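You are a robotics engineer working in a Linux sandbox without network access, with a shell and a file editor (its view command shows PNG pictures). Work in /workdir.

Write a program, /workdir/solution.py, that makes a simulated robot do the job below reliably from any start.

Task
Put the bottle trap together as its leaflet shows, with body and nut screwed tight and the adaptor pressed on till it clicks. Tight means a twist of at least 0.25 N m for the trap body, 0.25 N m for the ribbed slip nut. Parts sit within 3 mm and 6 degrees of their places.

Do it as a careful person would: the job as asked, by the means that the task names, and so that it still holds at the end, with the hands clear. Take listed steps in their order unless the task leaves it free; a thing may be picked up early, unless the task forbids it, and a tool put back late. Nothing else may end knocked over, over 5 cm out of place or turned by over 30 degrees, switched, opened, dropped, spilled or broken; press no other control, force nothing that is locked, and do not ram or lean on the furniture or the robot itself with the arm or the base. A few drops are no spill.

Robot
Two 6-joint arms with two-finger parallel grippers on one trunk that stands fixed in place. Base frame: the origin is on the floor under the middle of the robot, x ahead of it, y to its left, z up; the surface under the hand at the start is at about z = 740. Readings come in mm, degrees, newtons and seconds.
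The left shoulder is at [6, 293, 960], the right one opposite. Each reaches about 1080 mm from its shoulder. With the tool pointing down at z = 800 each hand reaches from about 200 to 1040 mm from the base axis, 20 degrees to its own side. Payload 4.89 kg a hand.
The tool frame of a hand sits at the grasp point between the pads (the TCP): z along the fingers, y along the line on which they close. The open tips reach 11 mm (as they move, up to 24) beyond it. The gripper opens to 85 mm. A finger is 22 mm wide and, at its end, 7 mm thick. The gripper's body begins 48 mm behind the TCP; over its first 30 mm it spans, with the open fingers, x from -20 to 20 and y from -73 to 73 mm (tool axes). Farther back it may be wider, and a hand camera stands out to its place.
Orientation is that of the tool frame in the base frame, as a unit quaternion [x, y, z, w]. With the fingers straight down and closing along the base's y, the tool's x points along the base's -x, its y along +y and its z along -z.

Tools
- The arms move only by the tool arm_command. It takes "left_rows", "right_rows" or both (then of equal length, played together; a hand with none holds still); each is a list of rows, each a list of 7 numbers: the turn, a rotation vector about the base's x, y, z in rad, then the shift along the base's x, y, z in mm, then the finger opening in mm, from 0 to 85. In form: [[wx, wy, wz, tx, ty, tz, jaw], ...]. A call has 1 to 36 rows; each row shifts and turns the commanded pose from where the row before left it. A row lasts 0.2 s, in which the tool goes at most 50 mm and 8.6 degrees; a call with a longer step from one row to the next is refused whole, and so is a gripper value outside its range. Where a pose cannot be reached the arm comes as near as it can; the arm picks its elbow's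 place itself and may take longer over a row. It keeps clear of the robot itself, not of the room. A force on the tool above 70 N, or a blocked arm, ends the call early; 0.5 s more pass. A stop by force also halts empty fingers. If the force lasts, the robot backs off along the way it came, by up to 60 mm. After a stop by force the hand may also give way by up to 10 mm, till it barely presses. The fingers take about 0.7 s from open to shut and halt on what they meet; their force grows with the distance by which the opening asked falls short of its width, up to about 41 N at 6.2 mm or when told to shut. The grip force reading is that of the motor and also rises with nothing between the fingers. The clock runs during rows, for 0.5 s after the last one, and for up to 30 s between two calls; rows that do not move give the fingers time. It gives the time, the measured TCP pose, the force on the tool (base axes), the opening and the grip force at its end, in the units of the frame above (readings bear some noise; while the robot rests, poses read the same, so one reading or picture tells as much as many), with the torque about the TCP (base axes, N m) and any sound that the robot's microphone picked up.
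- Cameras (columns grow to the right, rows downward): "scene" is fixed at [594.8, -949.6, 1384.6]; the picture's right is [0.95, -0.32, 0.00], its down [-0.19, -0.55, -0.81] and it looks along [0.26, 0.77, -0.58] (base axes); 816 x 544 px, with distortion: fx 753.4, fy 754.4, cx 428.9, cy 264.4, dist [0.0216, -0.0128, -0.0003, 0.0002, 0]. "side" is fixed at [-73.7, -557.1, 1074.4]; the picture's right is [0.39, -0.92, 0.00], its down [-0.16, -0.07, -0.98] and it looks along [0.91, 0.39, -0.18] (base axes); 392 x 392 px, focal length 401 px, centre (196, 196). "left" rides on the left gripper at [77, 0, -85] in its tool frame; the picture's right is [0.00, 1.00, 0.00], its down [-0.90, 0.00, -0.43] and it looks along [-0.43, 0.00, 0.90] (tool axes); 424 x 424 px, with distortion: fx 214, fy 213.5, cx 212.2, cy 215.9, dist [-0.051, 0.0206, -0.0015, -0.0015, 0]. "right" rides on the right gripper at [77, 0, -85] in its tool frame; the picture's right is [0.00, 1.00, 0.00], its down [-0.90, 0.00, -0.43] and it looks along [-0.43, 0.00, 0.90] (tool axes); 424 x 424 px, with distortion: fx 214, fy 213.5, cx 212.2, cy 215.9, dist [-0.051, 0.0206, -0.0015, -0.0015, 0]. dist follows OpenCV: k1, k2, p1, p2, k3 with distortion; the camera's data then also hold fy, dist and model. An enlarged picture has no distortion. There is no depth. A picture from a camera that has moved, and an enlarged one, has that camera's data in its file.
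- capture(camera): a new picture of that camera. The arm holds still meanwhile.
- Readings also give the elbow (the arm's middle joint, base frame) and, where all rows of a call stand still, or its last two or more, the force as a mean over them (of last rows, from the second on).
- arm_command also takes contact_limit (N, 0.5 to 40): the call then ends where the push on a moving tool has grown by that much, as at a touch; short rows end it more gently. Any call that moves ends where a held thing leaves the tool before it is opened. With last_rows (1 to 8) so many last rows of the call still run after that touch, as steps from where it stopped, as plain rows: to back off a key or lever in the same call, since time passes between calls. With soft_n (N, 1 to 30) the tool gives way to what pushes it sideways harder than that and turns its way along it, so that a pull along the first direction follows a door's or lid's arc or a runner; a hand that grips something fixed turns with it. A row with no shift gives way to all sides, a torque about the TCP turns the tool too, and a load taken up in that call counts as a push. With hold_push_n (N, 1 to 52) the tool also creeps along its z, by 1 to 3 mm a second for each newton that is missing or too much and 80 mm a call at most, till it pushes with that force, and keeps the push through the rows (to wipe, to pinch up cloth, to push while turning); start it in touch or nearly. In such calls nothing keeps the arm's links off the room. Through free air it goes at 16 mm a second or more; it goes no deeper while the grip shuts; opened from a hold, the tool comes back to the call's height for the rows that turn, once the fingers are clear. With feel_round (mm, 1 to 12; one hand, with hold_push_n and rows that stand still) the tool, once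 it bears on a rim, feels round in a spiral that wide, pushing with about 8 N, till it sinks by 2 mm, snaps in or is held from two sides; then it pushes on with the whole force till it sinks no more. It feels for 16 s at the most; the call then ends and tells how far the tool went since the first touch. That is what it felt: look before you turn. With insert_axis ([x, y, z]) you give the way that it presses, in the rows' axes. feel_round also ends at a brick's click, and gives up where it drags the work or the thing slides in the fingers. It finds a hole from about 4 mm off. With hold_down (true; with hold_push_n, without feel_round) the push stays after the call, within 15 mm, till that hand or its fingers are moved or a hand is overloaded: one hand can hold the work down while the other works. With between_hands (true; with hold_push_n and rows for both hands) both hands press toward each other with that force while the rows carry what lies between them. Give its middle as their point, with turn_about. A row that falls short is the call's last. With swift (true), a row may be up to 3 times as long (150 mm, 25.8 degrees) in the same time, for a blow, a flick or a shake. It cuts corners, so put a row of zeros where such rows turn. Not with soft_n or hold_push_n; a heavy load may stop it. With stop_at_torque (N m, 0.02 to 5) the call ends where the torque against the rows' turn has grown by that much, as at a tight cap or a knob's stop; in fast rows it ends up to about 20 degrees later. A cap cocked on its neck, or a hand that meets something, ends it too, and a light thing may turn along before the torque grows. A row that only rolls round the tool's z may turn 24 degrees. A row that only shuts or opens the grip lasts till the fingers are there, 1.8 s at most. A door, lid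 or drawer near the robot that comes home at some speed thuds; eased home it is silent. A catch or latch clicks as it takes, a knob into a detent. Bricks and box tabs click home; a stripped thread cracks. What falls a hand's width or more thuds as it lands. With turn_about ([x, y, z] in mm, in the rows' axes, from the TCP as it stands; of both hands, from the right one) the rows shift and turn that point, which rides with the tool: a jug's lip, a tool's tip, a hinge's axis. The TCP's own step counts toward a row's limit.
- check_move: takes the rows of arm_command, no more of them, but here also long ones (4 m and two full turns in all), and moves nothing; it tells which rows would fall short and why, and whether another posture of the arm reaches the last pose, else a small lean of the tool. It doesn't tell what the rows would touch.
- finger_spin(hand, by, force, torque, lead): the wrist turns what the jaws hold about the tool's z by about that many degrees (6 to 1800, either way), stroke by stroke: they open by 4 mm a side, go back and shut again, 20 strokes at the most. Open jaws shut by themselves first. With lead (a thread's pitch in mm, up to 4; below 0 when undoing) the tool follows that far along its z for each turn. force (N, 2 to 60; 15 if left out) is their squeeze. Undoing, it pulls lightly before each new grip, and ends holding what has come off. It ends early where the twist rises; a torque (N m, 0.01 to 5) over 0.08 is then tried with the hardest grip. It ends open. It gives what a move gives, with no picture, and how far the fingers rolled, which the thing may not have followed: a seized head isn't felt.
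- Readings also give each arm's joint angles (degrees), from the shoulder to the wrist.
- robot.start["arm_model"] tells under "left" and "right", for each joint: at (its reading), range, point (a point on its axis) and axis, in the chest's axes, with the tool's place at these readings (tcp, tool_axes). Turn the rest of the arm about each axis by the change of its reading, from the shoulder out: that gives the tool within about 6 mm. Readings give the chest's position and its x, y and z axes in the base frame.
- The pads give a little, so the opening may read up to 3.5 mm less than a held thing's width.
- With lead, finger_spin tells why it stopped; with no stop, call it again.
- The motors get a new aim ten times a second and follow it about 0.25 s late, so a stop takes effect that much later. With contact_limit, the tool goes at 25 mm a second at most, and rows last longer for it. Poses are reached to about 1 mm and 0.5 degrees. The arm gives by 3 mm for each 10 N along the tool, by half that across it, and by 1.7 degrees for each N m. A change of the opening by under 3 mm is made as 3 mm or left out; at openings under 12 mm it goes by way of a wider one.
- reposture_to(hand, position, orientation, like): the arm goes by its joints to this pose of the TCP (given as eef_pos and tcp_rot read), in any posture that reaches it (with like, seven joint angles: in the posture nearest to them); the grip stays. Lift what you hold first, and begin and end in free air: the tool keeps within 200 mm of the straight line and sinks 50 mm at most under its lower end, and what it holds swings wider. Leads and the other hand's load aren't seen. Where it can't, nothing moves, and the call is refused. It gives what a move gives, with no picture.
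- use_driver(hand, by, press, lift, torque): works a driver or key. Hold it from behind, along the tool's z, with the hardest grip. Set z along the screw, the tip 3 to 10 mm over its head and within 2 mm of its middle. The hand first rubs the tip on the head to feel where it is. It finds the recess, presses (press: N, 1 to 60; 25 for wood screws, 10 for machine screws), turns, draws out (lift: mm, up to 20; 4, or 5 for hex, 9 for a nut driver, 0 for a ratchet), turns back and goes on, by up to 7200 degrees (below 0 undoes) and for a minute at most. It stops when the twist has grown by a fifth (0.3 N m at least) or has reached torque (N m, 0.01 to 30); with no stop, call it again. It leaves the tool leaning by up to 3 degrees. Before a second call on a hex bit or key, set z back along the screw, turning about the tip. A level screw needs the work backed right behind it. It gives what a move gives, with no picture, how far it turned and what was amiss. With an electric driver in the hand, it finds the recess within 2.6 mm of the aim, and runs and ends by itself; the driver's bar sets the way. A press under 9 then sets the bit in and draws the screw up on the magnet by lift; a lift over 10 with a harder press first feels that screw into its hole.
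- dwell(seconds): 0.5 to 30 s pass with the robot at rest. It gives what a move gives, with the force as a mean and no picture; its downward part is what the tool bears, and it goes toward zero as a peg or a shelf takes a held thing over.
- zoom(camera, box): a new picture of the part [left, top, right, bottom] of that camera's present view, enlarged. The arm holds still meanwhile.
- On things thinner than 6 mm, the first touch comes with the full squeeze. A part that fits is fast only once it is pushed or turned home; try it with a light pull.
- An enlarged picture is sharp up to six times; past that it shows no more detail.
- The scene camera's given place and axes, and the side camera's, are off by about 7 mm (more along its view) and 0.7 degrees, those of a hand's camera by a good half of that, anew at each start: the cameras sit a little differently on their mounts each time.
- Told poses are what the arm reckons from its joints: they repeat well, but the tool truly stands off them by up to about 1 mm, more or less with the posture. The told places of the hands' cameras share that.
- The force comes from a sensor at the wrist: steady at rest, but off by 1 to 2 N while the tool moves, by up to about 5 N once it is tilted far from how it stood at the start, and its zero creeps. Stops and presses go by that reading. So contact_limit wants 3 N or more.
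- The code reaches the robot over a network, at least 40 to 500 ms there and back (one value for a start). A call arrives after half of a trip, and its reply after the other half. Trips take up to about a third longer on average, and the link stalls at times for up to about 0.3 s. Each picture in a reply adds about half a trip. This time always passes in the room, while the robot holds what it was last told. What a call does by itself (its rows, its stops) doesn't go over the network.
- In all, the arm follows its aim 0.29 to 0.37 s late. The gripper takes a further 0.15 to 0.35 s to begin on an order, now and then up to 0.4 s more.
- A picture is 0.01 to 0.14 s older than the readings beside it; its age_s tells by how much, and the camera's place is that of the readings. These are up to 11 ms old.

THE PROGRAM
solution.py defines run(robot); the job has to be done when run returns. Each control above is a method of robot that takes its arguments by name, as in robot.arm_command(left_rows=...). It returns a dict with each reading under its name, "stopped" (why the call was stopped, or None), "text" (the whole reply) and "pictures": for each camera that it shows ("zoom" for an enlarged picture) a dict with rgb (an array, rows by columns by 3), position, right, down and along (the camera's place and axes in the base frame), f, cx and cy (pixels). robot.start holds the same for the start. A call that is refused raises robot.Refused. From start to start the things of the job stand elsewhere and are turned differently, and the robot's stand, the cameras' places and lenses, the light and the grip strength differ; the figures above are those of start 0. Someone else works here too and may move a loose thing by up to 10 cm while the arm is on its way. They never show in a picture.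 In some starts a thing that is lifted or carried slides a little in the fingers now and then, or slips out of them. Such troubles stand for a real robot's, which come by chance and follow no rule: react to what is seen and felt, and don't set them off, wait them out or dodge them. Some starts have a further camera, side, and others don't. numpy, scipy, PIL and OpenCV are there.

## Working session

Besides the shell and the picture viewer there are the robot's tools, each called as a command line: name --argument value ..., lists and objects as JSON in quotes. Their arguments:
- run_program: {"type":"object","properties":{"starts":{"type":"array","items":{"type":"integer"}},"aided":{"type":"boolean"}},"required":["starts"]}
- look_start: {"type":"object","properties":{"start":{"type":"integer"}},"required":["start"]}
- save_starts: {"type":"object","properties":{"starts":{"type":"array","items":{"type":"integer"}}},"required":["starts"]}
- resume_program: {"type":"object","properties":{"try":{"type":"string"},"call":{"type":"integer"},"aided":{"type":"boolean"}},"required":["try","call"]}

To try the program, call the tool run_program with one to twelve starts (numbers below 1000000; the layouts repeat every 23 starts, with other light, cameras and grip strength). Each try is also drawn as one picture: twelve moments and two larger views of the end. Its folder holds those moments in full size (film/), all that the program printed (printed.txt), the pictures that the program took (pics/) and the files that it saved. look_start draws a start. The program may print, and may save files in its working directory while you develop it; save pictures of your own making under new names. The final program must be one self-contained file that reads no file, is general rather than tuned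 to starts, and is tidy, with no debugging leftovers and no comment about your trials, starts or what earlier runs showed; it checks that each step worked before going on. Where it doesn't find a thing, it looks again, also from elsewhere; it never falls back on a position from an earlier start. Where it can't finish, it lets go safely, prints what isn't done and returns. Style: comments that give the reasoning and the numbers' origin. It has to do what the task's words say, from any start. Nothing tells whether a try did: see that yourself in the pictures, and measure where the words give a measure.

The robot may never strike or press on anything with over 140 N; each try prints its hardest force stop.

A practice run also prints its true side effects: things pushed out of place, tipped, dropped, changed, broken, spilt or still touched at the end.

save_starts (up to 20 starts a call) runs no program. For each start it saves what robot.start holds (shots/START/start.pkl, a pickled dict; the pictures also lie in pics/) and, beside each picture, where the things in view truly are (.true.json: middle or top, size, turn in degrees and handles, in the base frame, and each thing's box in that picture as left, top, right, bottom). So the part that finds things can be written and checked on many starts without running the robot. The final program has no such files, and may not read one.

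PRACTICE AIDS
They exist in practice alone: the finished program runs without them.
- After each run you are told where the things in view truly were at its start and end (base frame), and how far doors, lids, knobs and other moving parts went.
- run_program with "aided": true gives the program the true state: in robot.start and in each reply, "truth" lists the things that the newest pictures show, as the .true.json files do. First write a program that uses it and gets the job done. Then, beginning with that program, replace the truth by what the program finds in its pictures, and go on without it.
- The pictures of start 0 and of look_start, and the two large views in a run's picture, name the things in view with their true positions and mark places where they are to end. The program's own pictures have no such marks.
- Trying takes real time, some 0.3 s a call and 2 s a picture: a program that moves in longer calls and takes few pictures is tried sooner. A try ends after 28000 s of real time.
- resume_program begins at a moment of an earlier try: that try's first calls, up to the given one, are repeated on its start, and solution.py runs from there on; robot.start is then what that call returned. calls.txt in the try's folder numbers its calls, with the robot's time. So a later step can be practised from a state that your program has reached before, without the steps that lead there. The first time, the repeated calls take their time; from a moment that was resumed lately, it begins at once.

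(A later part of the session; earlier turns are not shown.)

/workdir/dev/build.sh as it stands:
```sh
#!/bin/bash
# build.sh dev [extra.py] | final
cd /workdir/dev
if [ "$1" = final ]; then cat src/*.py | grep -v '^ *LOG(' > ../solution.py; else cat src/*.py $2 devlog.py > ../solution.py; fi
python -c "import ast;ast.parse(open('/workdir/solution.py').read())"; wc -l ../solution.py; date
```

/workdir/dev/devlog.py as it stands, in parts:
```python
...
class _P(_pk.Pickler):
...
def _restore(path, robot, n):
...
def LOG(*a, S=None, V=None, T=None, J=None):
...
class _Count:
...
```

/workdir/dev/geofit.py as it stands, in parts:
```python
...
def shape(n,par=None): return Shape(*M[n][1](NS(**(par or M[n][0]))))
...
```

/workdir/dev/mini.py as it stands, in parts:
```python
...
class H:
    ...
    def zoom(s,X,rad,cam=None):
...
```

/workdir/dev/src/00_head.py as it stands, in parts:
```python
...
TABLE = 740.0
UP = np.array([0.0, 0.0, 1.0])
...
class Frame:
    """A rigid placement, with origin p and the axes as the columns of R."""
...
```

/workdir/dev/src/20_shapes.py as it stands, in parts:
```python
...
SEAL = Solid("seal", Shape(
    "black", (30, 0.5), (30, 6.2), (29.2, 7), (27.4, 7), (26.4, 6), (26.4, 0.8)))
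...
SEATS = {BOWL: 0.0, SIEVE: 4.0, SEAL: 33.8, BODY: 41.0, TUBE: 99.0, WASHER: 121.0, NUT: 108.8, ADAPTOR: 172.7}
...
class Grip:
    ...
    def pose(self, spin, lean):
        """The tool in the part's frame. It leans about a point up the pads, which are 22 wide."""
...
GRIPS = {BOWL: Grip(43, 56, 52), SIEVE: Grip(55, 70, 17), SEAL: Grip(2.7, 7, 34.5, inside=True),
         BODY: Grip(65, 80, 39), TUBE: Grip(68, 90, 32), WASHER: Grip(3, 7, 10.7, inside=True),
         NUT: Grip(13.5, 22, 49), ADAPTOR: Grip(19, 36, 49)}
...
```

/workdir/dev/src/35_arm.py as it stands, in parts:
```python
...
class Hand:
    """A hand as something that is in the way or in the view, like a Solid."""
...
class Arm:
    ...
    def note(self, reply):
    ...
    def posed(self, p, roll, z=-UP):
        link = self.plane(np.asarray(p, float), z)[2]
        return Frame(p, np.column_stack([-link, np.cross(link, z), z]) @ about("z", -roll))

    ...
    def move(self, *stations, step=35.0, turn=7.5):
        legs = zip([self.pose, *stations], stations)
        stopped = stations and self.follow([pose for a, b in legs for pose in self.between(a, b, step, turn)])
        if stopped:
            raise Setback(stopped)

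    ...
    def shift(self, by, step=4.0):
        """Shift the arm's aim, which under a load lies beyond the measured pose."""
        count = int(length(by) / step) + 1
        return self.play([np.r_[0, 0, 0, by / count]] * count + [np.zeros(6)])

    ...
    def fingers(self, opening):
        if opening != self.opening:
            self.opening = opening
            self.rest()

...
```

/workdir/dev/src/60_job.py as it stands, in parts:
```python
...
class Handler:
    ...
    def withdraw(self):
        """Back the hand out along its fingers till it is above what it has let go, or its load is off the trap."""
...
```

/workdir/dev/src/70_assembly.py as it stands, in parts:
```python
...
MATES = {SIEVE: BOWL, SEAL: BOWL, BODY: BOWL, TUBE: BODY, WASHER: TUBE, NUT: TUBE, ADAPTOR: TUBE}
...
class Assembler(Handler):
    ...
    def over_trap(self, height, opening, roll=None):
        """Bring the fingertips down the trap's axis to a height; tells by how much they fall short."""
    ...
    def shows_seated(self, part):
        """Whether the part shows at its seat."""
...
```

```bash
cd /workdir/dev; ls ../runs/039_start3010/pics | grep png | tr '\n' ' '; python - <<'E'
import cv2,glob,numpy as np
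F=sorted(glob.glob('/workdir/runs/039_start3010/pics/*zoom.png'))
F=[f for f in F if 95<int(f.split('/')[-1][:3])<345]
ims=[]
for f in F:
    im=cv2.imread(f)
    if im.shape[0]!=im.shape[1]: continue
    im=cv2.resize(im,(240,240));cv2.putText(im,f.split('/')[-1][:3],(2,14),0,.5,(0,255,255));ims.append(im)
while len(ims)%6: ims.append(ims[0]*0)
cv2.imwrite('m1.png',np.vstack([np.hstack(ims[k:k+6]) for k in range(0,len(ims),6)]))
E
```

```text
000_left.png 000_right.png 000_scene.png 000_side.png 005_right.png 008_right.png 011_right.png 015_zoom.png 017_zoom.png 020_zoom.png 022_zoom.png 025_zoom.png 027_zoom.png 031_right.png 048_right.png 053_right.png 054_zoom.png 060_zoom.png 063_zoom.png 072_right.png 073_zoom.png 079_zoom.png 082_zoom.png 092_right.png 098_right.png 103_right.png 104_zoom.png 110_zoom.png 111_zoom.png 113_zoom.png 123_zoom.png 126_right.png 132_zoom.png 133_zoom.png 136_zoom.png 143_zoom.png 155_zoom.png 171_zoom.png 175_right.png 176_zoom.png 178_right.png 181_right.png 183_right.png 185_right.png 187_zoom.png 198_zoom.png 215_zoom.png 219_right.png 220_zoom.png 223_right.png 225_right.png 227_right.png 229_right.png 231_zoom.png 243_zoom.png 258_zoom.png 262_right.png 263_zoom.png 265_right.png 267_right.png 270_right.png 272_right.png 274_zoom.png 285_zoom.png 288_right.png 289_zoom.png 295_zoom.png 298_zoom.png 305_right.png 306_zoom.png 314_zoom.png 315_zoom.png 317_zoom.png 330_zoom.png 334_right.png 335_zoom.png 343_zoom.png 344_zoom.png 346_zoom.png 353_zoom.png 357_right.png 364_zoom.png 365_zoom.png 367_zoom.png 375_zoom.png 379_right.png 380_zoom.png 386_zoom.png 387_zoom.png 389_zoom.png 404_right.png 405_zoom.png 411_zoom.png 412_zoom.png 414_zoom.png 434_zoom.png 
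```

View /workdir/dev/m1.png

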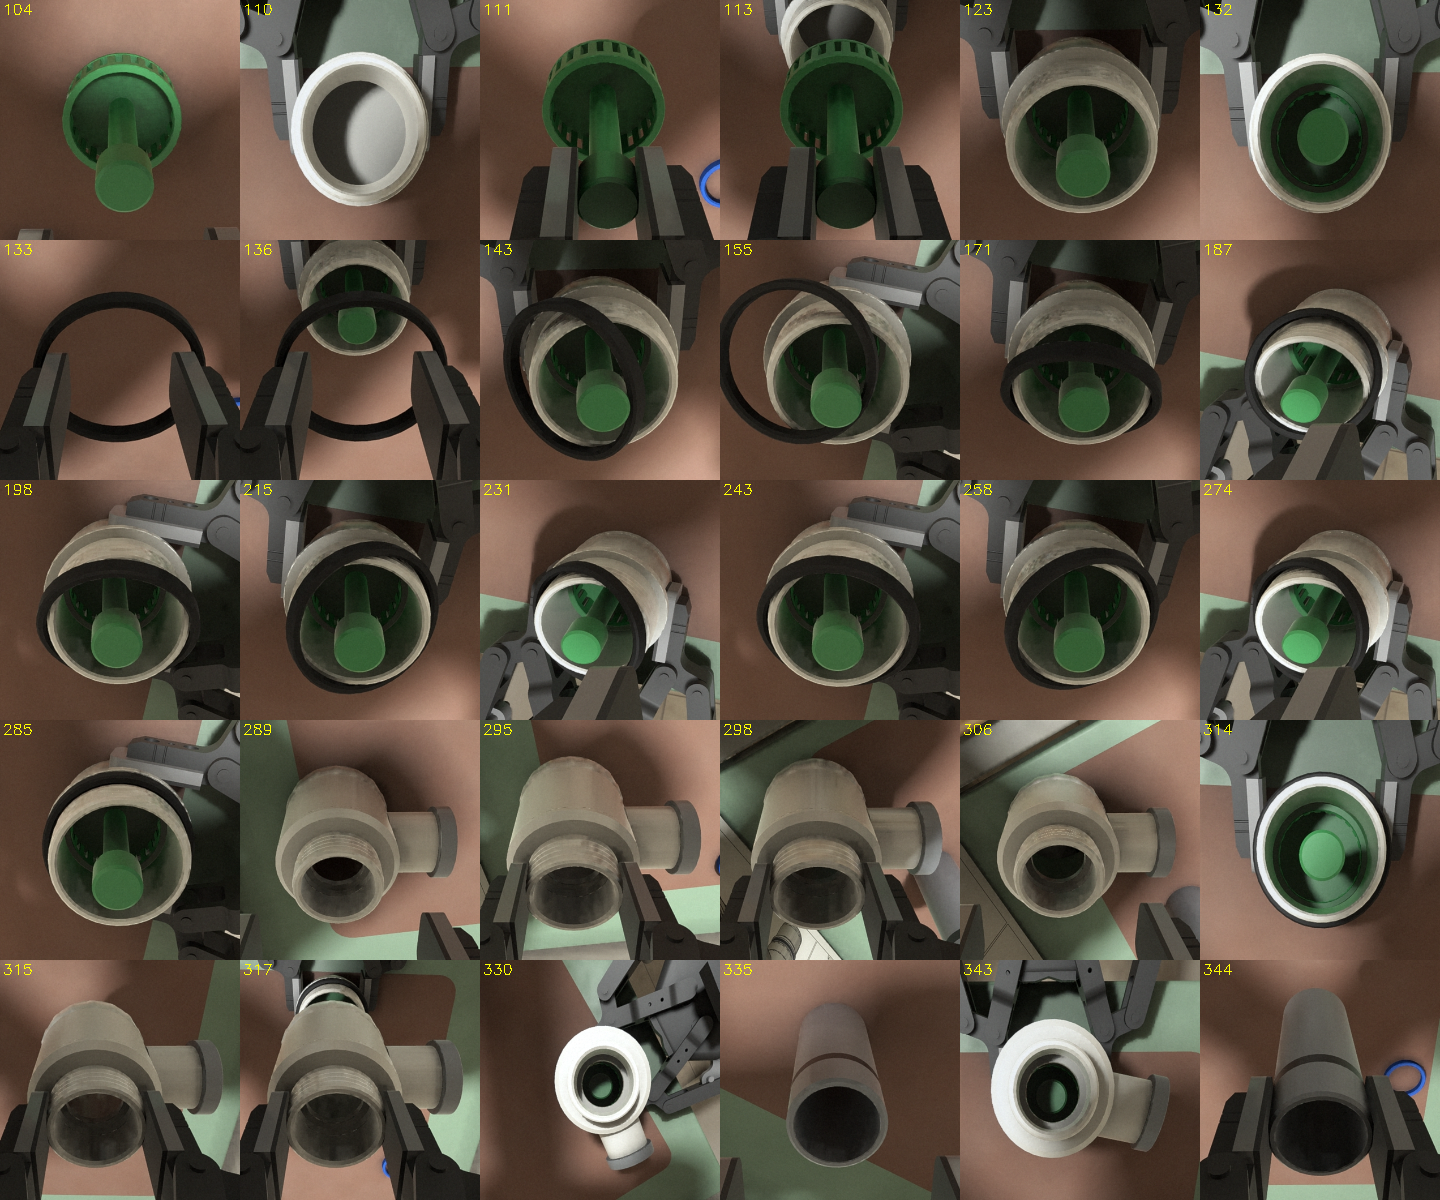

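```bash
cd /workdir/dev; paste <(grep "zoom\|capture" ../runs/039_start3010/calls.txt | cut -d' ' -f1) <(ls ../runs/039_start3010/pics | grep png | grep -v ^000) | sed -n 25,52p | tr '\t\n' ': '; echo; ls ../runs/035_start89 | grep state; cat x2.py | cut -c1-200 | head -20
```

```text
88:111_zoom.png 90:113_zoom.png 98:123_zoom.png 101:126_right.png 106:132_zoom.png 107:133_zoom.png 109:136_zoom.png 116:143_zoom.png 126:155_zoom.png 140:171_zoom.png 144:175_right.png 145:176_zoom.png 147:178_right.png 149:181_right.png 151:183_right.png 153:185_right.png 155:187_zoom.png 165:198_zoom.png 180:215_zoom.png 184:219_right.png 185:220_zoom.png 187:223_right.png 189:225_right.png 191:227_right.png 193:229_right.png 195:231_zoom.png 205:243_zoom.png 219:258_zoom.png 
state116_3.pkl
state120_3.pkl
state153_4.pkl
state165_4.pkl
state182_5.pkl
state186_5.pkl
state203_6.pkl
state20_1.pkl
state233_6.pkl
state253_7.pkl
state261_7.pkl
state280_8.pkl
state59_1.pkl
state68_1.pkl
state70_1.pkl
state95_2.pkl
state99_2.pkl

def run(robot):
    def go(d):
        r = robot.arm_command(right_rows=[[0, 0, 0, *map(float, d), 70]] + [[0] * 6 + [70]] * 3)
        LOG(r['right_eef_pos'], r['right_force'], r['right_wrist_torque'], r['stopped']); return r
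    r = go(np.zeros(3)); z = Rotation.from_quat(r['right_tcp_rot']).as_matrix()[:, 2]
    for k in range(6):
        r = go(2 * z)
        if length(np.array(r['right_force'])) > 15: break
    p = Picture(robot.capture(camera='scene')['pictures']['scene'])
    robot.zoom(camera='scene', box=p.box(np.array(r['right_eef_pos']) - 60 * z + 100 * np.vstack([np.eye(3), -np.eye(3)])))
```

```bash
cd /workdir/dev; python - <<'E'
import base64,zlib
b=base64.b64encode(zlib.compress(open('../runs/035_start89/state116_3.pkl','rb').read())).decode()
print(len(b))
open('x3_state.txt','w').write(b)
open('x3_body.py','w').write('''
def wipe(self, ring, rolls):
    arm, mate = self.arm, MATES[ring]
    for roll in rolls:
        self.withdraw()
        short = self.over_trap(SEATS[mate] + mate.height - 1, 2 * ring.radius - 18, roll)
        LOG("touch", roll, short, S=self.arm, T=(self.robot, ring.name))
        arm.shift(-4 * UP)
        LOG("push", S=self.arm, T=(self.robot, ring.name))
        arm.fingers(2 * ring.radius - 4)
        LOG("wiped", S=self.arm, T=(self.robot, ring.name))
        arm.fingers(2 * ring.radius + 8)
        LOG("open", S=self.arm, T=(self.robot, ring.name))

def run(robot):
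    j = _restore(STATE, robot, 3)
    r = robot.dwell(seconds=0.5)
    j.arm.note(r); j.helper.note(r); j.arm.opening = 70.0
    j.bench.hands = [(Hand(j.helper.gap), j.helper.pose)]
    t = [x for x in robot.capture(camera='right')['truth'] if 'bowl' in x['name'] and 'trap' in x['name']][0]
    j.things.clear(); j.things[j.trap] = Frame([*t['centre'][:2], TABLE])
    LOG("start", T=(robot, 'seal', 'bowl'))
    wipe(j, SEAL, (0, 90))
    LOG(j.shows_seated(SEAL))
''')
E
(echo; echo "STATE = '$(cat x3_state.txt)'"; cat x3_body.py) > x3.py; ./build.sh dev x3.py
```

```text
10503044
1874 ../solution.py
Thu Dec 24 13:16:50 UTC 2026
```

resume_program --try "039_start3010" --call 180 --aided true

```text
start 3010: the program ran to its end; ended at 406 s after 31 calls; force stops 0; side effects: trap bowl is still touched; picture: runs/040_start3010/film.png
truly, at the start (base frame, mm): trap bowl middle [800.0, -333.0, 768.0], turned -40.0 degrees; scrap sieve middle [801.0, -189.0, 775.0], turned -20.0 degrees; bowl seal middle [646.0, -212.0, 743.0], turned -156.0 degrees; inlet tube middle [871.0, -435.0, 785.0], turned 114.0 degrees; tube washer middle [937.0, -241.0, 743.0], turned -133.0 degrees; trap body middle [958.0, -375.0, 780.0], turned 127.0 degrees; ribbed slip nut middle [750.0, -392.0, 752.0], turned -29.0 degrees; waste adaptor middle [680.0, -312.0, 758.0], turned 67.0 degrees; wooden linen tray middle [608.0, -566.0, 751.0], turned -135.0 degrees; hand towel middle [410.0, -668.0, 760.0], its own corners [[505.0, -706.0, 741.0], [473.0, -614.0, 741.0], [255.0, -668.0, 741.0], [425.0, -650.0, 768.0]], 24% lying open
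truly, at the end (base frame, mm): trap bowl middle [733.0, -163.0, 768.0], turned -20.0 degrees; scrap sieve middle [734.0, -164.0, 779.0], turned -100.0 degrees; bowl seal middle [734.0, -162.0, 793.0], turned 59.0 degrees; inlet tube middle [871.0, -435.0, 785.0], turned 114.0 degrees; tube washer middle [937.0, -241.0, 743.0], turned -133.0 degrees; trap body middle [958.0, -375.0, 780.0], turned 127.0 degrees; ribbed slip nut middle [750.0, -392.0, 752.0], turned -29.0 degrees; waste adaptor middle [680.0, -312.0, 758.0], turned 67.0 degrees; wooden linen tray middle [608.0, -566.0, 751.0], turned -135.0 degrees
```

```bash
cd /workdir/dev; cp final_039.py ../solution.py; cat $(ls -d ../runs/040*)/log.txt | cut -c1-200
```

```text
start {bowl [733, -163] y-20.0 t0 [740, 796]} {seal [734, -161] y59.0 t23 [776, 809]}
touch 0 8.78 | #7 t377 z826.5 F[-0.2, -0.8, 0.4] Tz-0.04 g42.0/0  the force on the tool chang  {seal [735, -161] y59.0 t18 [779, 808]}
push | #9 t378 z824.8 F[-2.8, -2.2, 6.2] Tz-0.05 g42.8/2   {seal [735, -161] y59.0 t14 [783, 806]}
wiped | #11 t381 z825.2 F[-0.3, 0.3, 0.2] Tz-0.02 g56.0/0   {seal [734, -161] y60.0 t23 [776, 810]}
open | #13 t383 z825.2 F[-0.1, 0.3, 0.1] Tz-0.03 g68.0/0   {seal [734, -161] y60.0 t23 [776, 810]}
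touch 90 7.98 | #20 t395 z825.7 F[-0.7, -0.7, 1.9] Tz-0.01 g42.4/1  the force on the tool chang  {seal [735, -161] y59.0 t13 [783, 806]}
push | #22 t397 z824.5 F[-2.6, -3.5, 7.1] Tz0.00 g43.2/3   {seal [735, -160] y59.0 t9 [787, 805]}
wiped | #24 t400 z824.7 F[0, -0.3, 0.4] Tz-0.03 g56.4/0   {seal [734, -162] y59.0 t20 [778, 808]}
open | #26 t402 z824.7 F[0.2, 0.1, 0.4] Tz-0.02 g68.4/0   {seal [734, -162] y59.0 t20 [778, 808]}
 trap (0.11 0.28 1.00 [-4.31 -4.17 -0.01] 0.12) v1
 seat seal 0.28 0.39 0.52 -0.08 {seal [734, -162] y59.0 t20 [778, 808]}
False
cpu 1.40
```

```bash
cd /workdir/dev; cat > mk3.py <<'E'
"""mk3.py RUN STATEFILE N body.py -> x3.py with a slim embedded state"""
import sys,base64,zlib,io,glob
src=''.join(open(f).read() for f in sorted(glob.glob('src/*.py')))+open('devlog.py').read()
exec(src)
j=_restore(sys.argv[1],_Count(None),int(sys.argv[2]))
for p in (j.scene,j.arm.lens,j.helper.lens): p.log=None;p.slopes={}
j.arm.reply=j.helper.reply={k:v for k,v in j.arm.reply.items() if k not in('pictures','truth')}
o=io.BytesIO();_P(o).dump(j);b=base64.b64encode(zlib.compress(o.getvalue())).decode();print(len(b))
open('x3.py','w').write("\nSTATE = '%s'\nNBUILT = %s\n"%(b,sys.argv[2])+open(sys.argv[3]).read())
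E
cat > x3_body.py <<'E'
def run(robot):
    j = _restore(STATE, robot, NBUILT); ring = j.built[-1]
    r = robot.dwell(seconds=0.5)
    j.arm.note(r); j.helper.note(r); j.arm.opening = 70.0
    j.bench.hands = [(Hand(j.helper.gap), j.helper.pose)]
    t = [x for x in robot.capture(camera=j.arm.side)['truth'] if x['name'] == 'trap bowl'][0]
    R = list(j.things.values())[-1].R
    if ring is SEAL: j.things.clear(); j.things[j.trap] = Frame([*t['centre'][:2], TABLE])
    T = (robot, ring.name)
    LOG("start", T=(robot, ring.name, 'bowl'))
    arm, grip, mate = j.arm, GRIPS[ring], MATES[ring]
    LOG("down", j.over_trap(SEATS[mate] + mate.height + 0.5, grip.loose, -90), T=T)
    for roll in (-90, 20, -50, 60):
        arm.move(arm.posed(arm.pose.p, roll))
        arm.fingers(grip.tight + 2)
        LOG("open", roll, S=arm, T=T)
        arm.move(arm.posed(arm.pose.p, roll + 20))
        LOG("twist", S=arm, T=T)
        arm.fingers(grip.loose)
        LOG("shut", S=arm, T=T)
E
python mk3.py ../runs/035_start89/state116_3.pkl 3 x3_body.py; ./build.sh dev x3.py
```

```text
13160
1871 ../solution.py
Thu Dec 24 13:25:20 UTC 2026
```

resume_program --try "039_start3010" --call 180 --aided true

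```text
start 3010: the program ran to its end; ended at 414 s after 37 calls; force stops 0; side effects: trap bowl is still touched; picture: runs/041_start3010/film.png
truly, at the start (base frame, mm): trap bowl middle [800.0, -333.0, 768.0], turned -40.0 degrees; scrap sieve middle [801.0, -189.0, 775.0], turned -20.0 degrees; bowl seal middle [646.0, -212.0, 743.0], turned -156.0 degrees; inlet tube middle [871.0, -435.0, 785.0], turned 114.0 degrees; tube washer middle [937.0, -241.0, 743.0], turned -133.0 degrees; trap body middle [958.0, -375.0, 780.0], turned 127.0 degrees; ribbed slip nut middle [750.0, -392.0, 752.0], turned -29.0 degrees; waste adaptor middle [680.0, -312.0, 758.0], turned 67.0 degrees; wooden linen tray middle [608.0, -566.0, 751.0], turned -135.0 degrees; hand towel middle [410.0, -668.0, 760.0], its own corners [[505.0, -706.0, 741.0], [473.0, -614.0, 741.0], [255.0, -668.0, 741.0], [425.0, -650.0, 768.0]], 24% lying open
truly, at the end (base frame, mm): trap bowl middle [733.0, -163.0, 768.0], turned -20.0 degrees; scrap sieve middle [733.0, -164.0, 779.0], turned -100.0 degrees; bowl seal middle [732.0, -163.0, 778.0], turned 66.0 degrees; inlet tube middle [871.0, -435.0, 785.0], turned 114.0 degrees; tube washer middle [937.0, -241.0, 743.0], turned -133.0 degrees; trap body middle [958.0, -375.0, 780.0], turned 127.0 degrees; ribbed slip nut middle [750.0, -392.0, 752.0], turned -29.0 degrees; waste adaptor middle [680.0, -312.0, 758.0], turned 67.0 degrees; wooden linen tray middle [608.0, -566.0, 751.0], turned -135.0 degrees
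```

resume_program --try "039_start3010" --call 116 --aided true

```text
start 3010: the program ran to its end; ended at 286 s after 36 calls; force stops 0; side effects: trap bowl is still touched; trap seal is still touched; picture: runs/042_start3010/film.png
truly, at the start (base frame, mm): trap bowl middle [800.0, -333.0, 768.0], turned -40.0 degrees; scrap sieve middle [801.0, -189.0, 775.0], turned -20.0 degrees; bowl seal middle [646.0, -212.0, 743.0], turned -156.0 degrees; inlet tube middle [871.0, -435.0, 785.0], turned 114.0 degrees; tube washer middle [937.0, -241.0, 743.0], turned -133.0 degrees; trap body middle [958.0, -375.0, 780.0], turned 127.0 degrees; ribbed slip nut middle [750.0, -392.0, 752.0], turned -29.0 degrees; waste adaptor middle [680.0, -312.0, 758.0], turned 67.0 degrees; wooden linen tray middle [608.0, -566.0, 751.0], turned -135.0 degrees; hand towel middle [410.0, -668.0, 760.0], its own corners [[505.0, -706.0, 741.0], [473.0, -614.0, 741.0], [255.0, -668.0, 741.0], [425.0, -650.0, 768.0]], 24% lying open
truly, at the end (base frame, mm): trap bowl middle [731.0, -165.0, 768.0], turned -20.0 degrees; scrap sieve middle [730.0, -166.0, 779.0], turned -92.0 degrees; bowl seal middle [724.0, -177.0, 793.0], turned -61.0 degrees; inlet tube middle [871.0, -435.0, 785.0], turned 114.0 degrees; tube washer middle [937.0, -241.0, 743.0], turned -133.0 degrees; trap body middle [958.0, -375.0, 780.0], turned 127.0 degrees; ribbed slip nut middle [750.0, -392.0, 752.0], turned -29.0 degrees; waste adaptor middle [680.0, -312.0, 758.0], turned 67.0 degrees; wooden linen tray middle [608.0, -566.0, 751.0], turned -135.0 degrees
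```

```bash
cd /workdir/dev; cp final_039.py ../solution.py; cat ../runs/04[12]*/log.txt | cut -c1-150
```

```text
start {bowl [733, -163] y-20.0 t0 [740, 796]} {seal [734, -161] y59.0 t23 [776, 809]}
down 1.66 {seal [734, -162] y59.0 t21 [777, 809]}
open -90 | #11 t381 z822.2 F[2.9, 1, -1.7] Tz-0.02 g39.6/0   {seal [733, -162] y58.0 t22 [777, 809]}
twist | #13 t383 z822.5 F[0.8, 2.5, -0.9] Tz-0.06 g39.6/0   {seal [733, -163] y62.0 t19 [778, 808]}
shut | #15 t385 z822.2 F[-0.3, 0.1, -0.4] Tz-0.01 g24.4/0   {seal [734, -162] y63.0 t19 [778, 808]}
open 20 | #18 t391 z822.1 F[0, 2.1, -0.3] Tz-0.03 g39.6/0   {seal [734, -162] y63.0 t19 [778, 808]}
twist | #20 t392 z822.6 F[0.3, 0.1, 0.3] Tz-0.02 g39.6/0   {seal [734, -162] y64.0 t20 [777, 808]}
shut | #22 t395 z822.6 F[0.2, 0.1, -0.1] Tz-0.04 g24.4/0   {seal [734, -162] y64.0 t20 [777, 808]}
open -50 | #25 t400 z822.0 F[1.3, 1.7, -1.4] Tz-0.05 g39.6/0   {seal [733, -163] y64.0 t20 [778, 808]}
twist | #27 t402 z822.9 F[0.6, 1.8, -0.3] Tz-0.04 g40.0/0   {seal [733, -163] y65.0 t17 [778, 807]}
shut | #29 t404 z823.0 F[-0.2, 0.2, 0] Tz-0.01 g24.8/0   {seal [733, -162] y65.0 t17 [778, 807]}
open 60 | #32 t410 z823.0 F[1.8, 0.2, 0] Tz-0.02 g39.6/0   {seal [733, -162] y65.0 t16 [778, 807]}
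twist | #34 t411 z823.7 F[1, 2.5, 1.6] Tz-0.07 g39.6/0   {seal [733, -164] y65.0 t14 [779, 806]}
shut | #36 t414 z822.8 F[0.2, 0.4, 0.2] Tz-0.05 g24.8/0   {seal [732, -163] y66.0 t0 [774, 781]}
cpu 0.79
start {bowl [732, -164] y-20.0 t0 [740, 796]} {seal [723, -173] y-75.0 t38 [764, 820]}
down 8.76 {seal [722, -174] y-76.0 t35 [766, 819]}
open -90 | #10 t253 z829.9 F[0.3, 0.4, -0.8] Tz-0.03 g39.2/0   {seal [722, -174] y-76.0 t35 [766, 819]}
twist | #12 t255 z830.0 F[0.1, 0.1, -0.4] Tz-0.04 g39.2/0   {seal [722, -174] y-76.0 t35 [766, 819]}
shut | #14 t257 z830.0 F[-0.1, 0.1, -0.4] Tz-0.03 g24.4/0   {seal [722, -174] y-76.0 t35 [766, 819]}
open 20 | #17 t263 z829.7 F[-0.1, 0.3, -0.2] Tz-0.02 g39.6/0   {seal [723, -178] y-64.0 t27 [772, 815]}
twist | #19 t264 z829.7 F[0, 0.3, 0.1] Tz-0.02 g39.6/0   {seal [723, -178] y-64.0 t27 [772, 815]}
shut | #21 t266 z830.0 F[0.2, 0.2, 0.3] Tz-0.04 g24.8/0   {seal [724, -179] y-66.0 t22 [775, 813]}
open -50 | #24 t272 z830.1 F[0.1, 0.1, -0.4] Tz-0.04 g39.6/0   {seal [724, -178] y-65.0 t27 [771, 815]}
twist | #26 t274 z830.0 F[0.2, -0.4, -0.1] Tz-0.03 g39.6/0   {seal [724, -178] y-65.0 t27 [771, 815]}
shut | #28 t276 z830.1 F[0.1, -0.1, -0.2] Tz-0.03 g24.8/0   {seal [724, -178] y-65.0 t27 [771, 816]}
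open 60 | #31 t282 z829.9 F[-0.1, -0.1, 0.2] Tz-0.01 g40.0/0   {seal [725, -175] y-58.0 t38 [764, 820]}
twist | #33 t284 z830.0 F[0.1, -0.3, -0.3] Tz-0.04 g40.0/0   {seal [725, -175] y-58.0 t38 [764, 820]}
shut | #35 t286 z830.5 F[0.6, 0.7, 1.3] Tz-0.02 g24.8/0   {seal [724, -177] y-61.0 t30 [769, 816]}
cpu 0.86
```

```bash
cd /workdir && cmp dev/final_039.py solution.py && echo same && wc solution.py && ls && ls dev
```

```text
same
 1762 11060 89577 solution.py
dev
pics
runs
shots
solution.py
start0
St.pkl
V.pkl
ba.py
ba2.py
build.sh
common.py
det.pkl
devlog.py
ed.py
exp1.py
final_036.py
final_039.py
geofit.py
lg.sh
lib.py
m1.png
m2.png
mini.py
mk3.py
mont.py
ov0.png
ov1.png
ov2.png
ov3.png
overview.py
rect.py
rr.py
shapes_old.py
show.py
slips.py
src
src_old1
src_old2
src_old3
src_old4
t_box.py
t_c16.py
t_cal.py
t_col.py
t_det.py
t_det2.py
t_gone.py
t_lie.py
t_list.py
t_mat.py
t_out.py
t_plan.py
t_seat.py
t_stand.py
t_stand2.py
t_stand3.py
t_v.py
tri.py
v.py
x1.py
x2.py
x3.py
x3_body.py
x3_state.txt
```

```bash
cd /workdir && sed -n 1,420p solution.py
```

```text
"""Put the bottle trap together as its leaflet shows.

The parts are solids of revolution, found by fitting their edges to the hand camera's
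pictures. The arm that is nearer to the mat stands the bowl by the table's edge, where the
other arm, the helper, holds it against the twist. Sieve, seal, body, tube, washer, nut
and adaptor then go on in that order, each checked by sight or by touch. When a part has
been moved, has slipped or has not gone home, it is looked for afresh and its step repeated.

Lengths are in mm, forces in N, twists in N m; angles are in degrees unless they are
rotation vectors.
"""

from contextlib import suppress
from copy import copy
from functools import partial

import cv2
import numpy as np
from scipy.optimize import least_squares
from scipy.spatial.transform import Rotation

TABLE = 740.0
UP = np.array([0.0, 0.0, 1.0])


class Setback(Exception):
    """A step went wrong in a way that a fresh look and another attempt may mend."""


# ---------------------------------------------------------------------------
# Geometry
# ---------------------------------------------------------------------------

def length(v):
    return np.linalg.norm(v, axis=-1)


def unit(v):
    return v / (length(v)[..., None] + 1e-12)


def heading(v):
    return np.degrees(np.arctan2(v[1], v[0]))


def angle(a, b):
    return np.degrees(np.arctan2(length(np.cross(a, b)), np.dot(a, b)))


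def rotation(vector):
    return cv2.Rodrigues(np.array(vector, float))[0]


def about(axis, degrees):
    return rotation(np.radians(degrees) * np.eye(3)["xyz".index(axis)])


def swing(a, b):
    """The least rotation that takes direction a to direction b."""
    axis = np.cross(a, b)
    if length(axis) < 1e-9:
        axis = np.cross(a, np.eye(3)[np.abs(a).argmin()])
    return rotation(np.radians(angle(a, b)) * unit(axis))


def grid(*ticks):
    return np.stack(np.meshgrid(*ticks, indexing="ij"), axis=-1).reshape(-1, len(ticks)).astype(float)


def span(half, step):
    return step * np.arange(-int(half / step), int(half / step) + 1)


def cheapest(options):
    """Of pairs of a cost and a choice, the choice that costs least."""
    return min(options, key=lambda option: option[0])[1]


class Frame:
    """A rigid placement, with origin p and the axes as the columns of R."""

    def __init__(self, p=(0, 0, 0), R=np.eye(3)):
        self.p, self.R = np.array(p, float), R
        self.x, self.y, self.z = R.T

    def out(self, points):
        return np.asarray(points) @ self.R.T + self.p

    def into(self, points):
        return (np.asarray(points) - self.p) @ self.R

    def inverse(self):
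        return Frame(-self.p @ self.R, self.R.T)

    def __matmul__(self, other):
        return Frame(self.out(other.p), self.R @ other.R)

    def __add__(self, shift):
        return Frame(self.p + shift, self.R)

    def at(self, height):
        return self.p + height * self.z

    @property
    def tilt(self):
        return angle(self.z, UP)

    @property
    def lies(self):
        return 45 < self.tilt < 135


# ---------------------------------------------------------------------------
# The parts as solids of revolution
# ---------------------------------------------------------------------------

class Shape:
    """A solid of revolution, given by its cross-section as (radius, height) corners.

    The corners run from the foot up the outside and down the inside.
    """

    def __init__(self, colour, *corners):
        self.colour = colour
        self.a = np.array(corners, float)
        self.b = np.roll(self.a, -1, axis=0)
        self.radius, self.height = self.a.max(axis=0)

    def outline(self, eye, spacing):
        """Points and tangents of all that can show as an edge: corner circles and flanks."""
        points, tangents = [], []
        far, facing = np.hypot(eye[0], eye[1]) + 1e-9, np.arctan2(eye[1], eye[0])
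        for (r, z), (r2, z2) in zip(self.a, self.b):
            if r > 0:
                t = facing + np.linspace(0, 2 * np.pi, max(8, int(2 * np.pi * r / spacing)), endpoint=False)
                points.append(np.stack([r * np.cos(t), r * np.sin(t), z + 0 * t], axis=1))
                tangents.append(np.stack([-np.sin(t), np.cos(t), 0 * t], axis=1))
            if abs(z2 - z) < 2 or r + r2 == 0:
                continue
            # A flank shows where the line of sight grazes it.
            graze = (r + (r2 - r) * (eye[2] - z) / (z2 - z)) / far
            if abs(graze) < 1:
                count = int(np.ceil(abs(z2 - z) / spacing))
                share = (np.arange(count)[:, None] + 0.5) / count
                for t in facing + np.arccos(graze) * np.array([-1, 1]):
                    run = np.array([(r2 - r) * np.cos(t), (r2 - r) * np.sin(t), z2 - z])
                    points.append([r * np.cos(t), r * np.sin(t), z] + share * run)
                    tangents.append(np.tile(unit(run), (count, 1)))
        return np.vstack(points), np.vstack(tangents)

    def skin(self, spacing, least=0.0):
        """Points spread over the surface; with least, only on faces that wide and off their edges."""
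        points = []
        for a, b in zip(self.a, self.b):
            count = int(np.ceil(length(b - a) / spacing)) * (length(b - a) >= least)
            for r, z in a + (np.arange(count)[:, None] + 0.5 * (least > 0)) / max(count, 1) * (b - a):
                t = np.linspace(0, 2 * np.pi, int(2 * np.pi * r / spacing) + 1, endpoint=False)
                points.append(np.stack([r * np.cos(t), r * np.sin(t), z + 0 * t], axis=1))
        return np.vstack(points)

    def hides(self, points, eye):
        """Which of the points have this solid between them and the eye."""
        d = unit(eye - points)
        d[np.abs(d[:, 2]) < 1e-6, 2] = 1e-6
        px, py, pz, dx, dy, dz = (v[:, None] for v in (*points.T, *d.T))
        rise = self.b[:, 1] - self.a[:, 1]
        rise = np.where(np.abs(rise) < 1e-3, 1e-3, rise)
        slope = (self.b[:, 0] - self.a[:, 0]) / rise
        # Each side of the section sweeps a cone, which a ray meets at the roots of a quadratic.
        r0, dr = self.a[:, 0] + slope * (pz - self.a[:, 1]), slope * dz
        a, b, c = dx * dx + dy * dy - dr * dr + 1e-12, px * dx + py * dy - r0 * dr, px * px + py * py - r0 * r0
        square = b * b - a * c
        root = np.sqrt(np.maximum(square, 0))
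        hit = np.zeros(len(points), bool)
        for t in ((-b - root) / a, (-b + root) / a):
            share = (pz + t * dz - self.a[:, 1]) / rise
            hit |= ((square > 0) & (t > 0.2) & (share >= 0) & (share <= 1)).any(axis=1)
        return hit


class Solid:
    """A part, or several parts joined: shapes, each with its placement."""

    def __init__(self, name, *pieces):
        self.name = name
        self.pieces = [piece if isinstance(piece, tuple) else (piece, Frame()) for piece in pieces]
        self.radius = self.pieces[0][0].radius
        skin = np.vstack([place.out(shape.skin(3.0)) for shape, place in self.pieces])
        self.height = skin[:, 2].max()
        self.reach = length(skin[:, :2]).max()
        upright = [(shape, place) for shape, place in self.pieces if place.tilt < 1]
        self.core = self if len(upright) == len(self.pieces) else Solid(name, *upright)
        self.skin = skin[np.unique(np.round(skin / 7.0), axis=0, return_index=True)[1]]

    def resting(self, R):
        """The placement in which the solid, turned by R, stands on the level plane through the origin."""
        radii, heights = self.pieces[0][0].a.T
        return Frame((radii * length(R[:2, 2]) - heights * R[2, 2]).max().clip(0) * UP, R)

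    def lying(self):
        """The turn at which it lies on its side: the one that brings its middle lowest."""
        turns = [about("y", tilt) for tilt in range(72, 109)]
        return min(turns, key=lambda R: self.resting(R).at(self.height / 2)[2])

    def hides(self, points, eye):
        return np.any([shape.hides(place.into(points), place.into(eye)) for shape, place in self.pieces], axis=0)

    def edges(self, frame, eye, spacing):
        """Points and tangents of the edges that show to an eye, with the solid placed at frame."""
        eye = frame.into(eye)
        lines = [(place, *shape.outline(place.into(eye), spacing)) for shape, place in self.pieces]
        points = np.vstack([place.out(p) for place, p, _ in lines])
        tangents = np.vstack([t @ place.R.T for place, _, t in lines])
        shown = ~self.hides(points, eye)
        return frame.out(points[shown]), tangents[shown] @ frame.R.T


# Cross-sections measured in enlarged pictures of the parts, to about 0.2 mm.
BOWL = Solid("bowl", Shape(
    "white", (0, 0), (26, 0.5), (26, 30.3), (30, 30.3), (30, 33.8), (26, 33.8), (26, 55.2),
    (25.2, 56), (23.7, 56), (22.9, 55.2), (22.9, 4), (0, 4)))
SIEVE = Solid("sieve", Shape(
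    "green", (0, 0), (22.1, 0), (22.1, 17.4), (19.3, 17.4), (19.3, 3.4), (5, 3.4), (5, 57),
    (8.5, 57), (8.5, 69), (7.5, 70), (0, 70)))
SEAL = Solid("seal", Shape(
    "black", (30, 0.5), (30, 6.2), (29.2, 7), (27.4, 7), (26.4, 6), (26.4, 0.8)))
BODY = Solid("body", Shape(
    "white", (26.5, 0), (30.3, 0), (30, 60), (27, 63), (20, 63), (20, 79.2), (19.2, 80),
    (17.7, 80), (16.5, 78.8), (16.5, 58), (13, 58), (13, 54.3), (26.5, 54.3)),
    (Shape("white", (13.2, 26), (16, 26), (16, 50.2), (18.9, 50.2), (18.9, 58.1), (13.2, 58.1)),
     Frame((0, 0, 37.8), about("y", 90))))
TUBE = Solid("tube", Shape(
    "grey", (13.4, 0), (16, 0), (16, 67.8), (16, 72.8), (16, 89), (15, 90), (13.4, 90)))
WASHER = Solid("washer", Shape(
    "blue", (19.8, 0.5), (19.8, 6.2), (19, 7), (17.4, 7), (16.35, 6), (16.35, 0.7)))
NUT = Solid("nut", Shape(
    "white", (20.5, 1), (24.8, 0.5), (24.8, 21.5), (23.3, 23), (16.5, 23), (16.5, 20), (20.5, 20)))
ADAPTOR = Solid("adaptor", Shape(
    "black", (16.8, 0.6), (20.25, 0.6), (20.25, 16), (24.7, 18.7), (24.7, 35.6), (24.3, 36),
    (20.8, 36), (20.8, 20.4), (13.6, 20.4), (13.6, 16.3), (16.3, 16.3)))
PARTS = [BOWL, SIEVE, SEAL, BODY, TUBE, WASHER, NUT, ADAPTOR]  # in the leaflet's order
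RINGS = [SEAL, WASHER]

# The height of each part's foot above the bowl's in the finished trap: where its section bears on those below.
SEATS = {BOWL: 0.0, SIEVE: 4.0, SEAL: 33.8, BODY: 41.0, TUBE: 99.0, WASHER: 121.0, NUT: 108.8, ADAPTOR: 172.7}


def joined(parts):
    """The trap as far as it is built from these parts."""
    return Solid("trap", *[(shape, place + SEATS[part] * UP) for part in parts for shape, place in part.pieces])


def surround(solid, frame, margin):
    """Points that enclose a placed solid with a margin."""
    return (frame.out(solid.skin[::4])[:, None] + margin * np.vstack([np.eye(3), -np.eye(3)])).reshape(-1, 3)


# ---------------------------------------------------------------------------
# Grips
# ---------------------------------------------------------------------------

class Grip:
    """How a part is held: between the heights low and high, with the fingers width apart, off its axis by offset."""

    def __init__(self, low, high, width, offset=0.0, inside=False):
        self.low, self.high, self.width, self.offset, self.inside = low, high, width, offset, inside
        self.loose = width + (-10.0 if inside else 12.5 if offset else 16.0)
        # 9 mm short of the width gives the full squeeze; shutting further would flick a slipping part away.
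        self.tight = width + 3.0 if inside else max(0.0, width - 9.0)

    def pose(self, spin, lean):
        """The tool in the part's frame. It leans about a point up the pads, which are 22 wide."""
        R, up = about("z", spin) @ about("y", 180 + lean), min(8.0, (self.high - self.low) / 2)
        cos, sin = np.cos(np.radians(lean)), np.sin(np.radians(lean))
        height = up * cos + (self.low + 11 * abs(sin) if cos > 0 else self.high - 11 * abs(sin))
        # A ring is so low that only the lower corners of leaning fingers get at it.
        corner = 11 * sin * unit(R[:, 0] * [1, 1, 0]) if self.offset else 0.0
        return Frame(height * UP + self.offset * R[:, 1] + corner - (tip_depth(self.width) - up) * R[:, 2], R)


# On the four outer corners of the fingers the soft rings stay round and centre
# themselves. They stand out 3 mm under the tips, so that they are over their
# neck before the tips meet its rim. The nut is held high, to keep the palm off the tube.
GRIPS = {BOWL: Grip(43, 56, 52), SIEVE: Grip(55, 70, 17), SEAL: Grip(2.7, 7, 34.5, inside=True),
         BODY: Grip(65, 80, 39), TUBE: Grip(68, 90, 32), WASHER: Grip(3, 7, 10.7, inside=True),
         NUT: Grip(13.5, 22, 49), ADAPTOR: Grip(19, 36, 49)}
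# A pinch of its wall makes a ring oval, but will do to move it, also with the hand leaning.
CARRYING = {**GRIPS, SEAL: Grip(1.5, 7, 4.5, offset=27), WASHER: Grip(1.5, 7, 4.5, offset=15.5), NUT: Grip(3, 22, 49)}
# For a part that has fallen so that its top cannot be got at.
BY_THE_FOOT = {BOWL: Grip(0, 26, 52), SIEVE: Grip(0, 19, 44), BODY: Grip(0, 16, 60.5), TUBE: Grip(0, 30, 32),
               NUT: Grip(0, 20, 49), ADAPTOR: Grip(0, 14, 40.5)}


# ---------------------------------------------------------------------------
# Seeing
# ---------------------------------------------------------------------------

class Picture:
    """An undistorted picture with the camera's placement and a test for what blocks its view."""

    def __init__(self, data, camera=None, blocked=None):
        self.camera = camera or Frame(data["position"], np.column_stack([data["right"], data["down"], data["along"]]))
        self.blocked = blocked or (lambda points: np.zeros(len(points), bool))
        self.f, self.centre = float(data["f"]), np.array([data["cx"], data["cy"]]) - 0.5
        rgb = np.asarray(data["rgb"], np.float32)
        if data.get("dist") is not None:
            lens, ideal = (np.array([[self.f, 0, self.centre[0]], [0, fy, self.centre[1]], [0, 0, 1]])
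                           for fy in (data.get("fy", self.f), self.f))
            maps = cv2.initUndistortRectifyMap(
                lens, np.array(data["dist"], float), None, ideal, rgb.shape[1::-1], cv2.CV_32FC1)
            rgb = cv2.remap(rgb, *maps, cv2.INTER_CUBIC, borderMode=cv2.BORDER_REPLICATE)
        # Logarithms make an edge in shadow count as much as one in full light; the 20 grey
        # levels keep the grain of dark places down.
        self.log = np.log(rgb.clip(0) + 20)
        self.size = np.array(rgb.shape[1::-1])
        self.slopes = {}

    def pixels(self, points):
        seen = self.camera.into(points)
        return self.centre + self.f * seen[..., :2] / np.maximum(seen[..., 2:], 1.0)

    def shows(self, points):
        pixels = self.pixels(points)
        return ((pixels > 1) & (pixels < self.size - 2)).all(axis=1) & ~self.blocked(points)

    def box(self, points):
        """The box round some points, with a margin, at the picture's aspect and within it."""
        pixels = self.pixels(points).clip(0, self.size)
        low, high = pixels.min(axis=0), pixels.max(axis=0)
        half = self.size / 2 * np.clip(((high - low + 20) / self.size).max(), 1 / 6, 1)
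        middle = np.clip((low + high) / 2, half, self.size - half)
        return [int(round(v)) for v in (*(middle - half), *(middle + half))]

    def scale(self, point):
        """Pixels per mm at a point."""
        return self.f / max(self.camera.into(point)[2], 40.0)

    def slope(self, blur):
        """The change to the right and downward per blur radius, for each colour."""
        blur = 1.25 ** round(np.log(max(blur, 0.8)) / np.log(1.25))
        if blur not in self.slopes:
            smooth = cv2.GaussianBlur(self.log, (0, 0), blur)
            dx, dy = (cv2.Sobel(smooth, -1, *order, scale=blur / 8) for order in ((1, 0), (0, 1)))
            xx, xy, yy = (dx * dx).sum(axis=2), (dx * dy).sum(axis=2), (dy * dy).sum(axis=2)
            size = np.sqrt(xx + yy) + 1e-9
            grain = float(np.percentile(size[::3, ::3], 35))
            # The direction as a doubled angle, so that it is alike for light on dark and dark on light.
            direction = (xx - yy + 2j * xy) / (size * (size + 0.04 + 2 * grain))
            direction[[0, -1], :] = direction[:, [0, -1]] = 0
            self.slopes[blur] = dx, dy, direction.astype(np.complex64), grain
        return self.slopes[blur]

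    def trace(self, solid, frame, spacing):
        """A placed solid's edge points, with their pixels and their normals in the picture."""
        points, tangents = solid.edges(frame, self.camera.p, spacing)
        pixels = self.pixels(points)
        along = unit(self.pixels(points + 0.01 * tangents) - pixels)
        return points, pixels, along[:, ::-1] * [-1, 1]


def sample(image, pixels):
    pixels = np.atleast_3d(pixels).reshape(len(pixels), -1, 2).astype(np.float32)
    return cv2.remap(image, pixels, None, cv2.INTER_CUBIC, borderMode=cv2.BORDER_REPLICATE)


def in_sight(picture, points, others):
    """Which points the picture shows, past the hand and past other placed solids."""
    shown = picture.shows(points)
    for solid, frame in others:
        middle = frame.at(solid.height / 2) - picture.camera.p
        passes_by = length(np.cross(unit(points - picture.camera.p), middle))
        near = shown & (passes_by < np.hypot(solid.reach, solid.height / 2))
        if near.any():
            shown[near] = ~solid.hides(frame.into(points[near]), frame.into(picture.camera.p))
    return shown


def resemblance(picture, solid, R, places, step, pool=np.mean):
    """How well the picture's edges follow the solid's, turned by R, at each of many places."""
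    scores = np.zeros(len(places))
    # Within a tile of a third of its distance the solid shows much the same edges.
    tile = length(places.mean(axis=0) - picture.camera.p) / 3
    tiles = np.round((places - places.mean(axis=0)) / tile) @ [1, 100, 10000]
    for members in (np.flatnonzero(tiles == key) for key in np.unique(tiles)):
        middle = Frame(places[members].mean(axis=0), R)
        if not picture.shows(places[members][::max(1, len(members) // 40)] + solid.height / 2 * middle.z).any():
            continue
        points, _, normals = picture.trace(solid, middle, 6.0)
        direction = picture.slope(0.5 * step * picture.scale(points.mean(axis=0)))[2]
        shifts = ((places[members] - middle.p) @ picture.camera.R).astype(np.float32)
        x, y, z = (a[:, None] + b for a, b in zip(shifts.T, picture.camera.into(points).astype(np.float32).T))
        zoom = np.float32(picture.f) / np.maximum(z, 1)
        column, row = ((v * zoom + np.float32(c + 0.5)).astype(np.int32).clip(0, int(n) - 1)
                       for v, c, n in zip((x, y), picture.centre, picture.size))
        expected = ((normals[:, 0] - 1j * normals[:, 1]) ** 2).astype(np.complex64)
        scores[members] = pool((direction.ravel()[row * int(picture.size[0]) + column] * expected).real, axis=1)
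    return scores


def candidates(picture, solid, turns, places, step, count):
    """The likeliest placements among the given turns and places, well apart from each other."""
    scores = np.array([resemblance(picture, solid, turn.R, places + turn.p, step) for turn in turns])
    best, scores = scores.argmax(axis=0), scores.max(axis=0)
    found = []
    while len(found) < count and scores.max() > 0.05:
        k = scores.argmax()
        found.append(turns[best[k]] + places[k])
        scores[length(places - places[k]) < 4 * step] = 0
    return found


def colour_match(picture, solid, frame, others=()):
    """How much more of the solid's silhouette than of its surround has its colour (up to 1)."""
    pixels = picture.pixels(frame.out(solid.skin))
    cell = 1.5 * picture.scale(frame.at(solid.height / 2))
    low, high = np.clip([pixels.min(axis=0) - 5 * cell, pixels.max(axis=0) + 5 * cell], 0, picture.size - 1)
    ticks = [np.arange(a, b + cell, cell) for a, b in zip(low, high)]
    pixels = grid(*ticks)
    rays = unit(np.column_stack([(pixels - picture.centre) / picture.f, np.ones(len(pixels))]))
    far = length(frame.at(solid.height / 2) - picture.camera.p)
```

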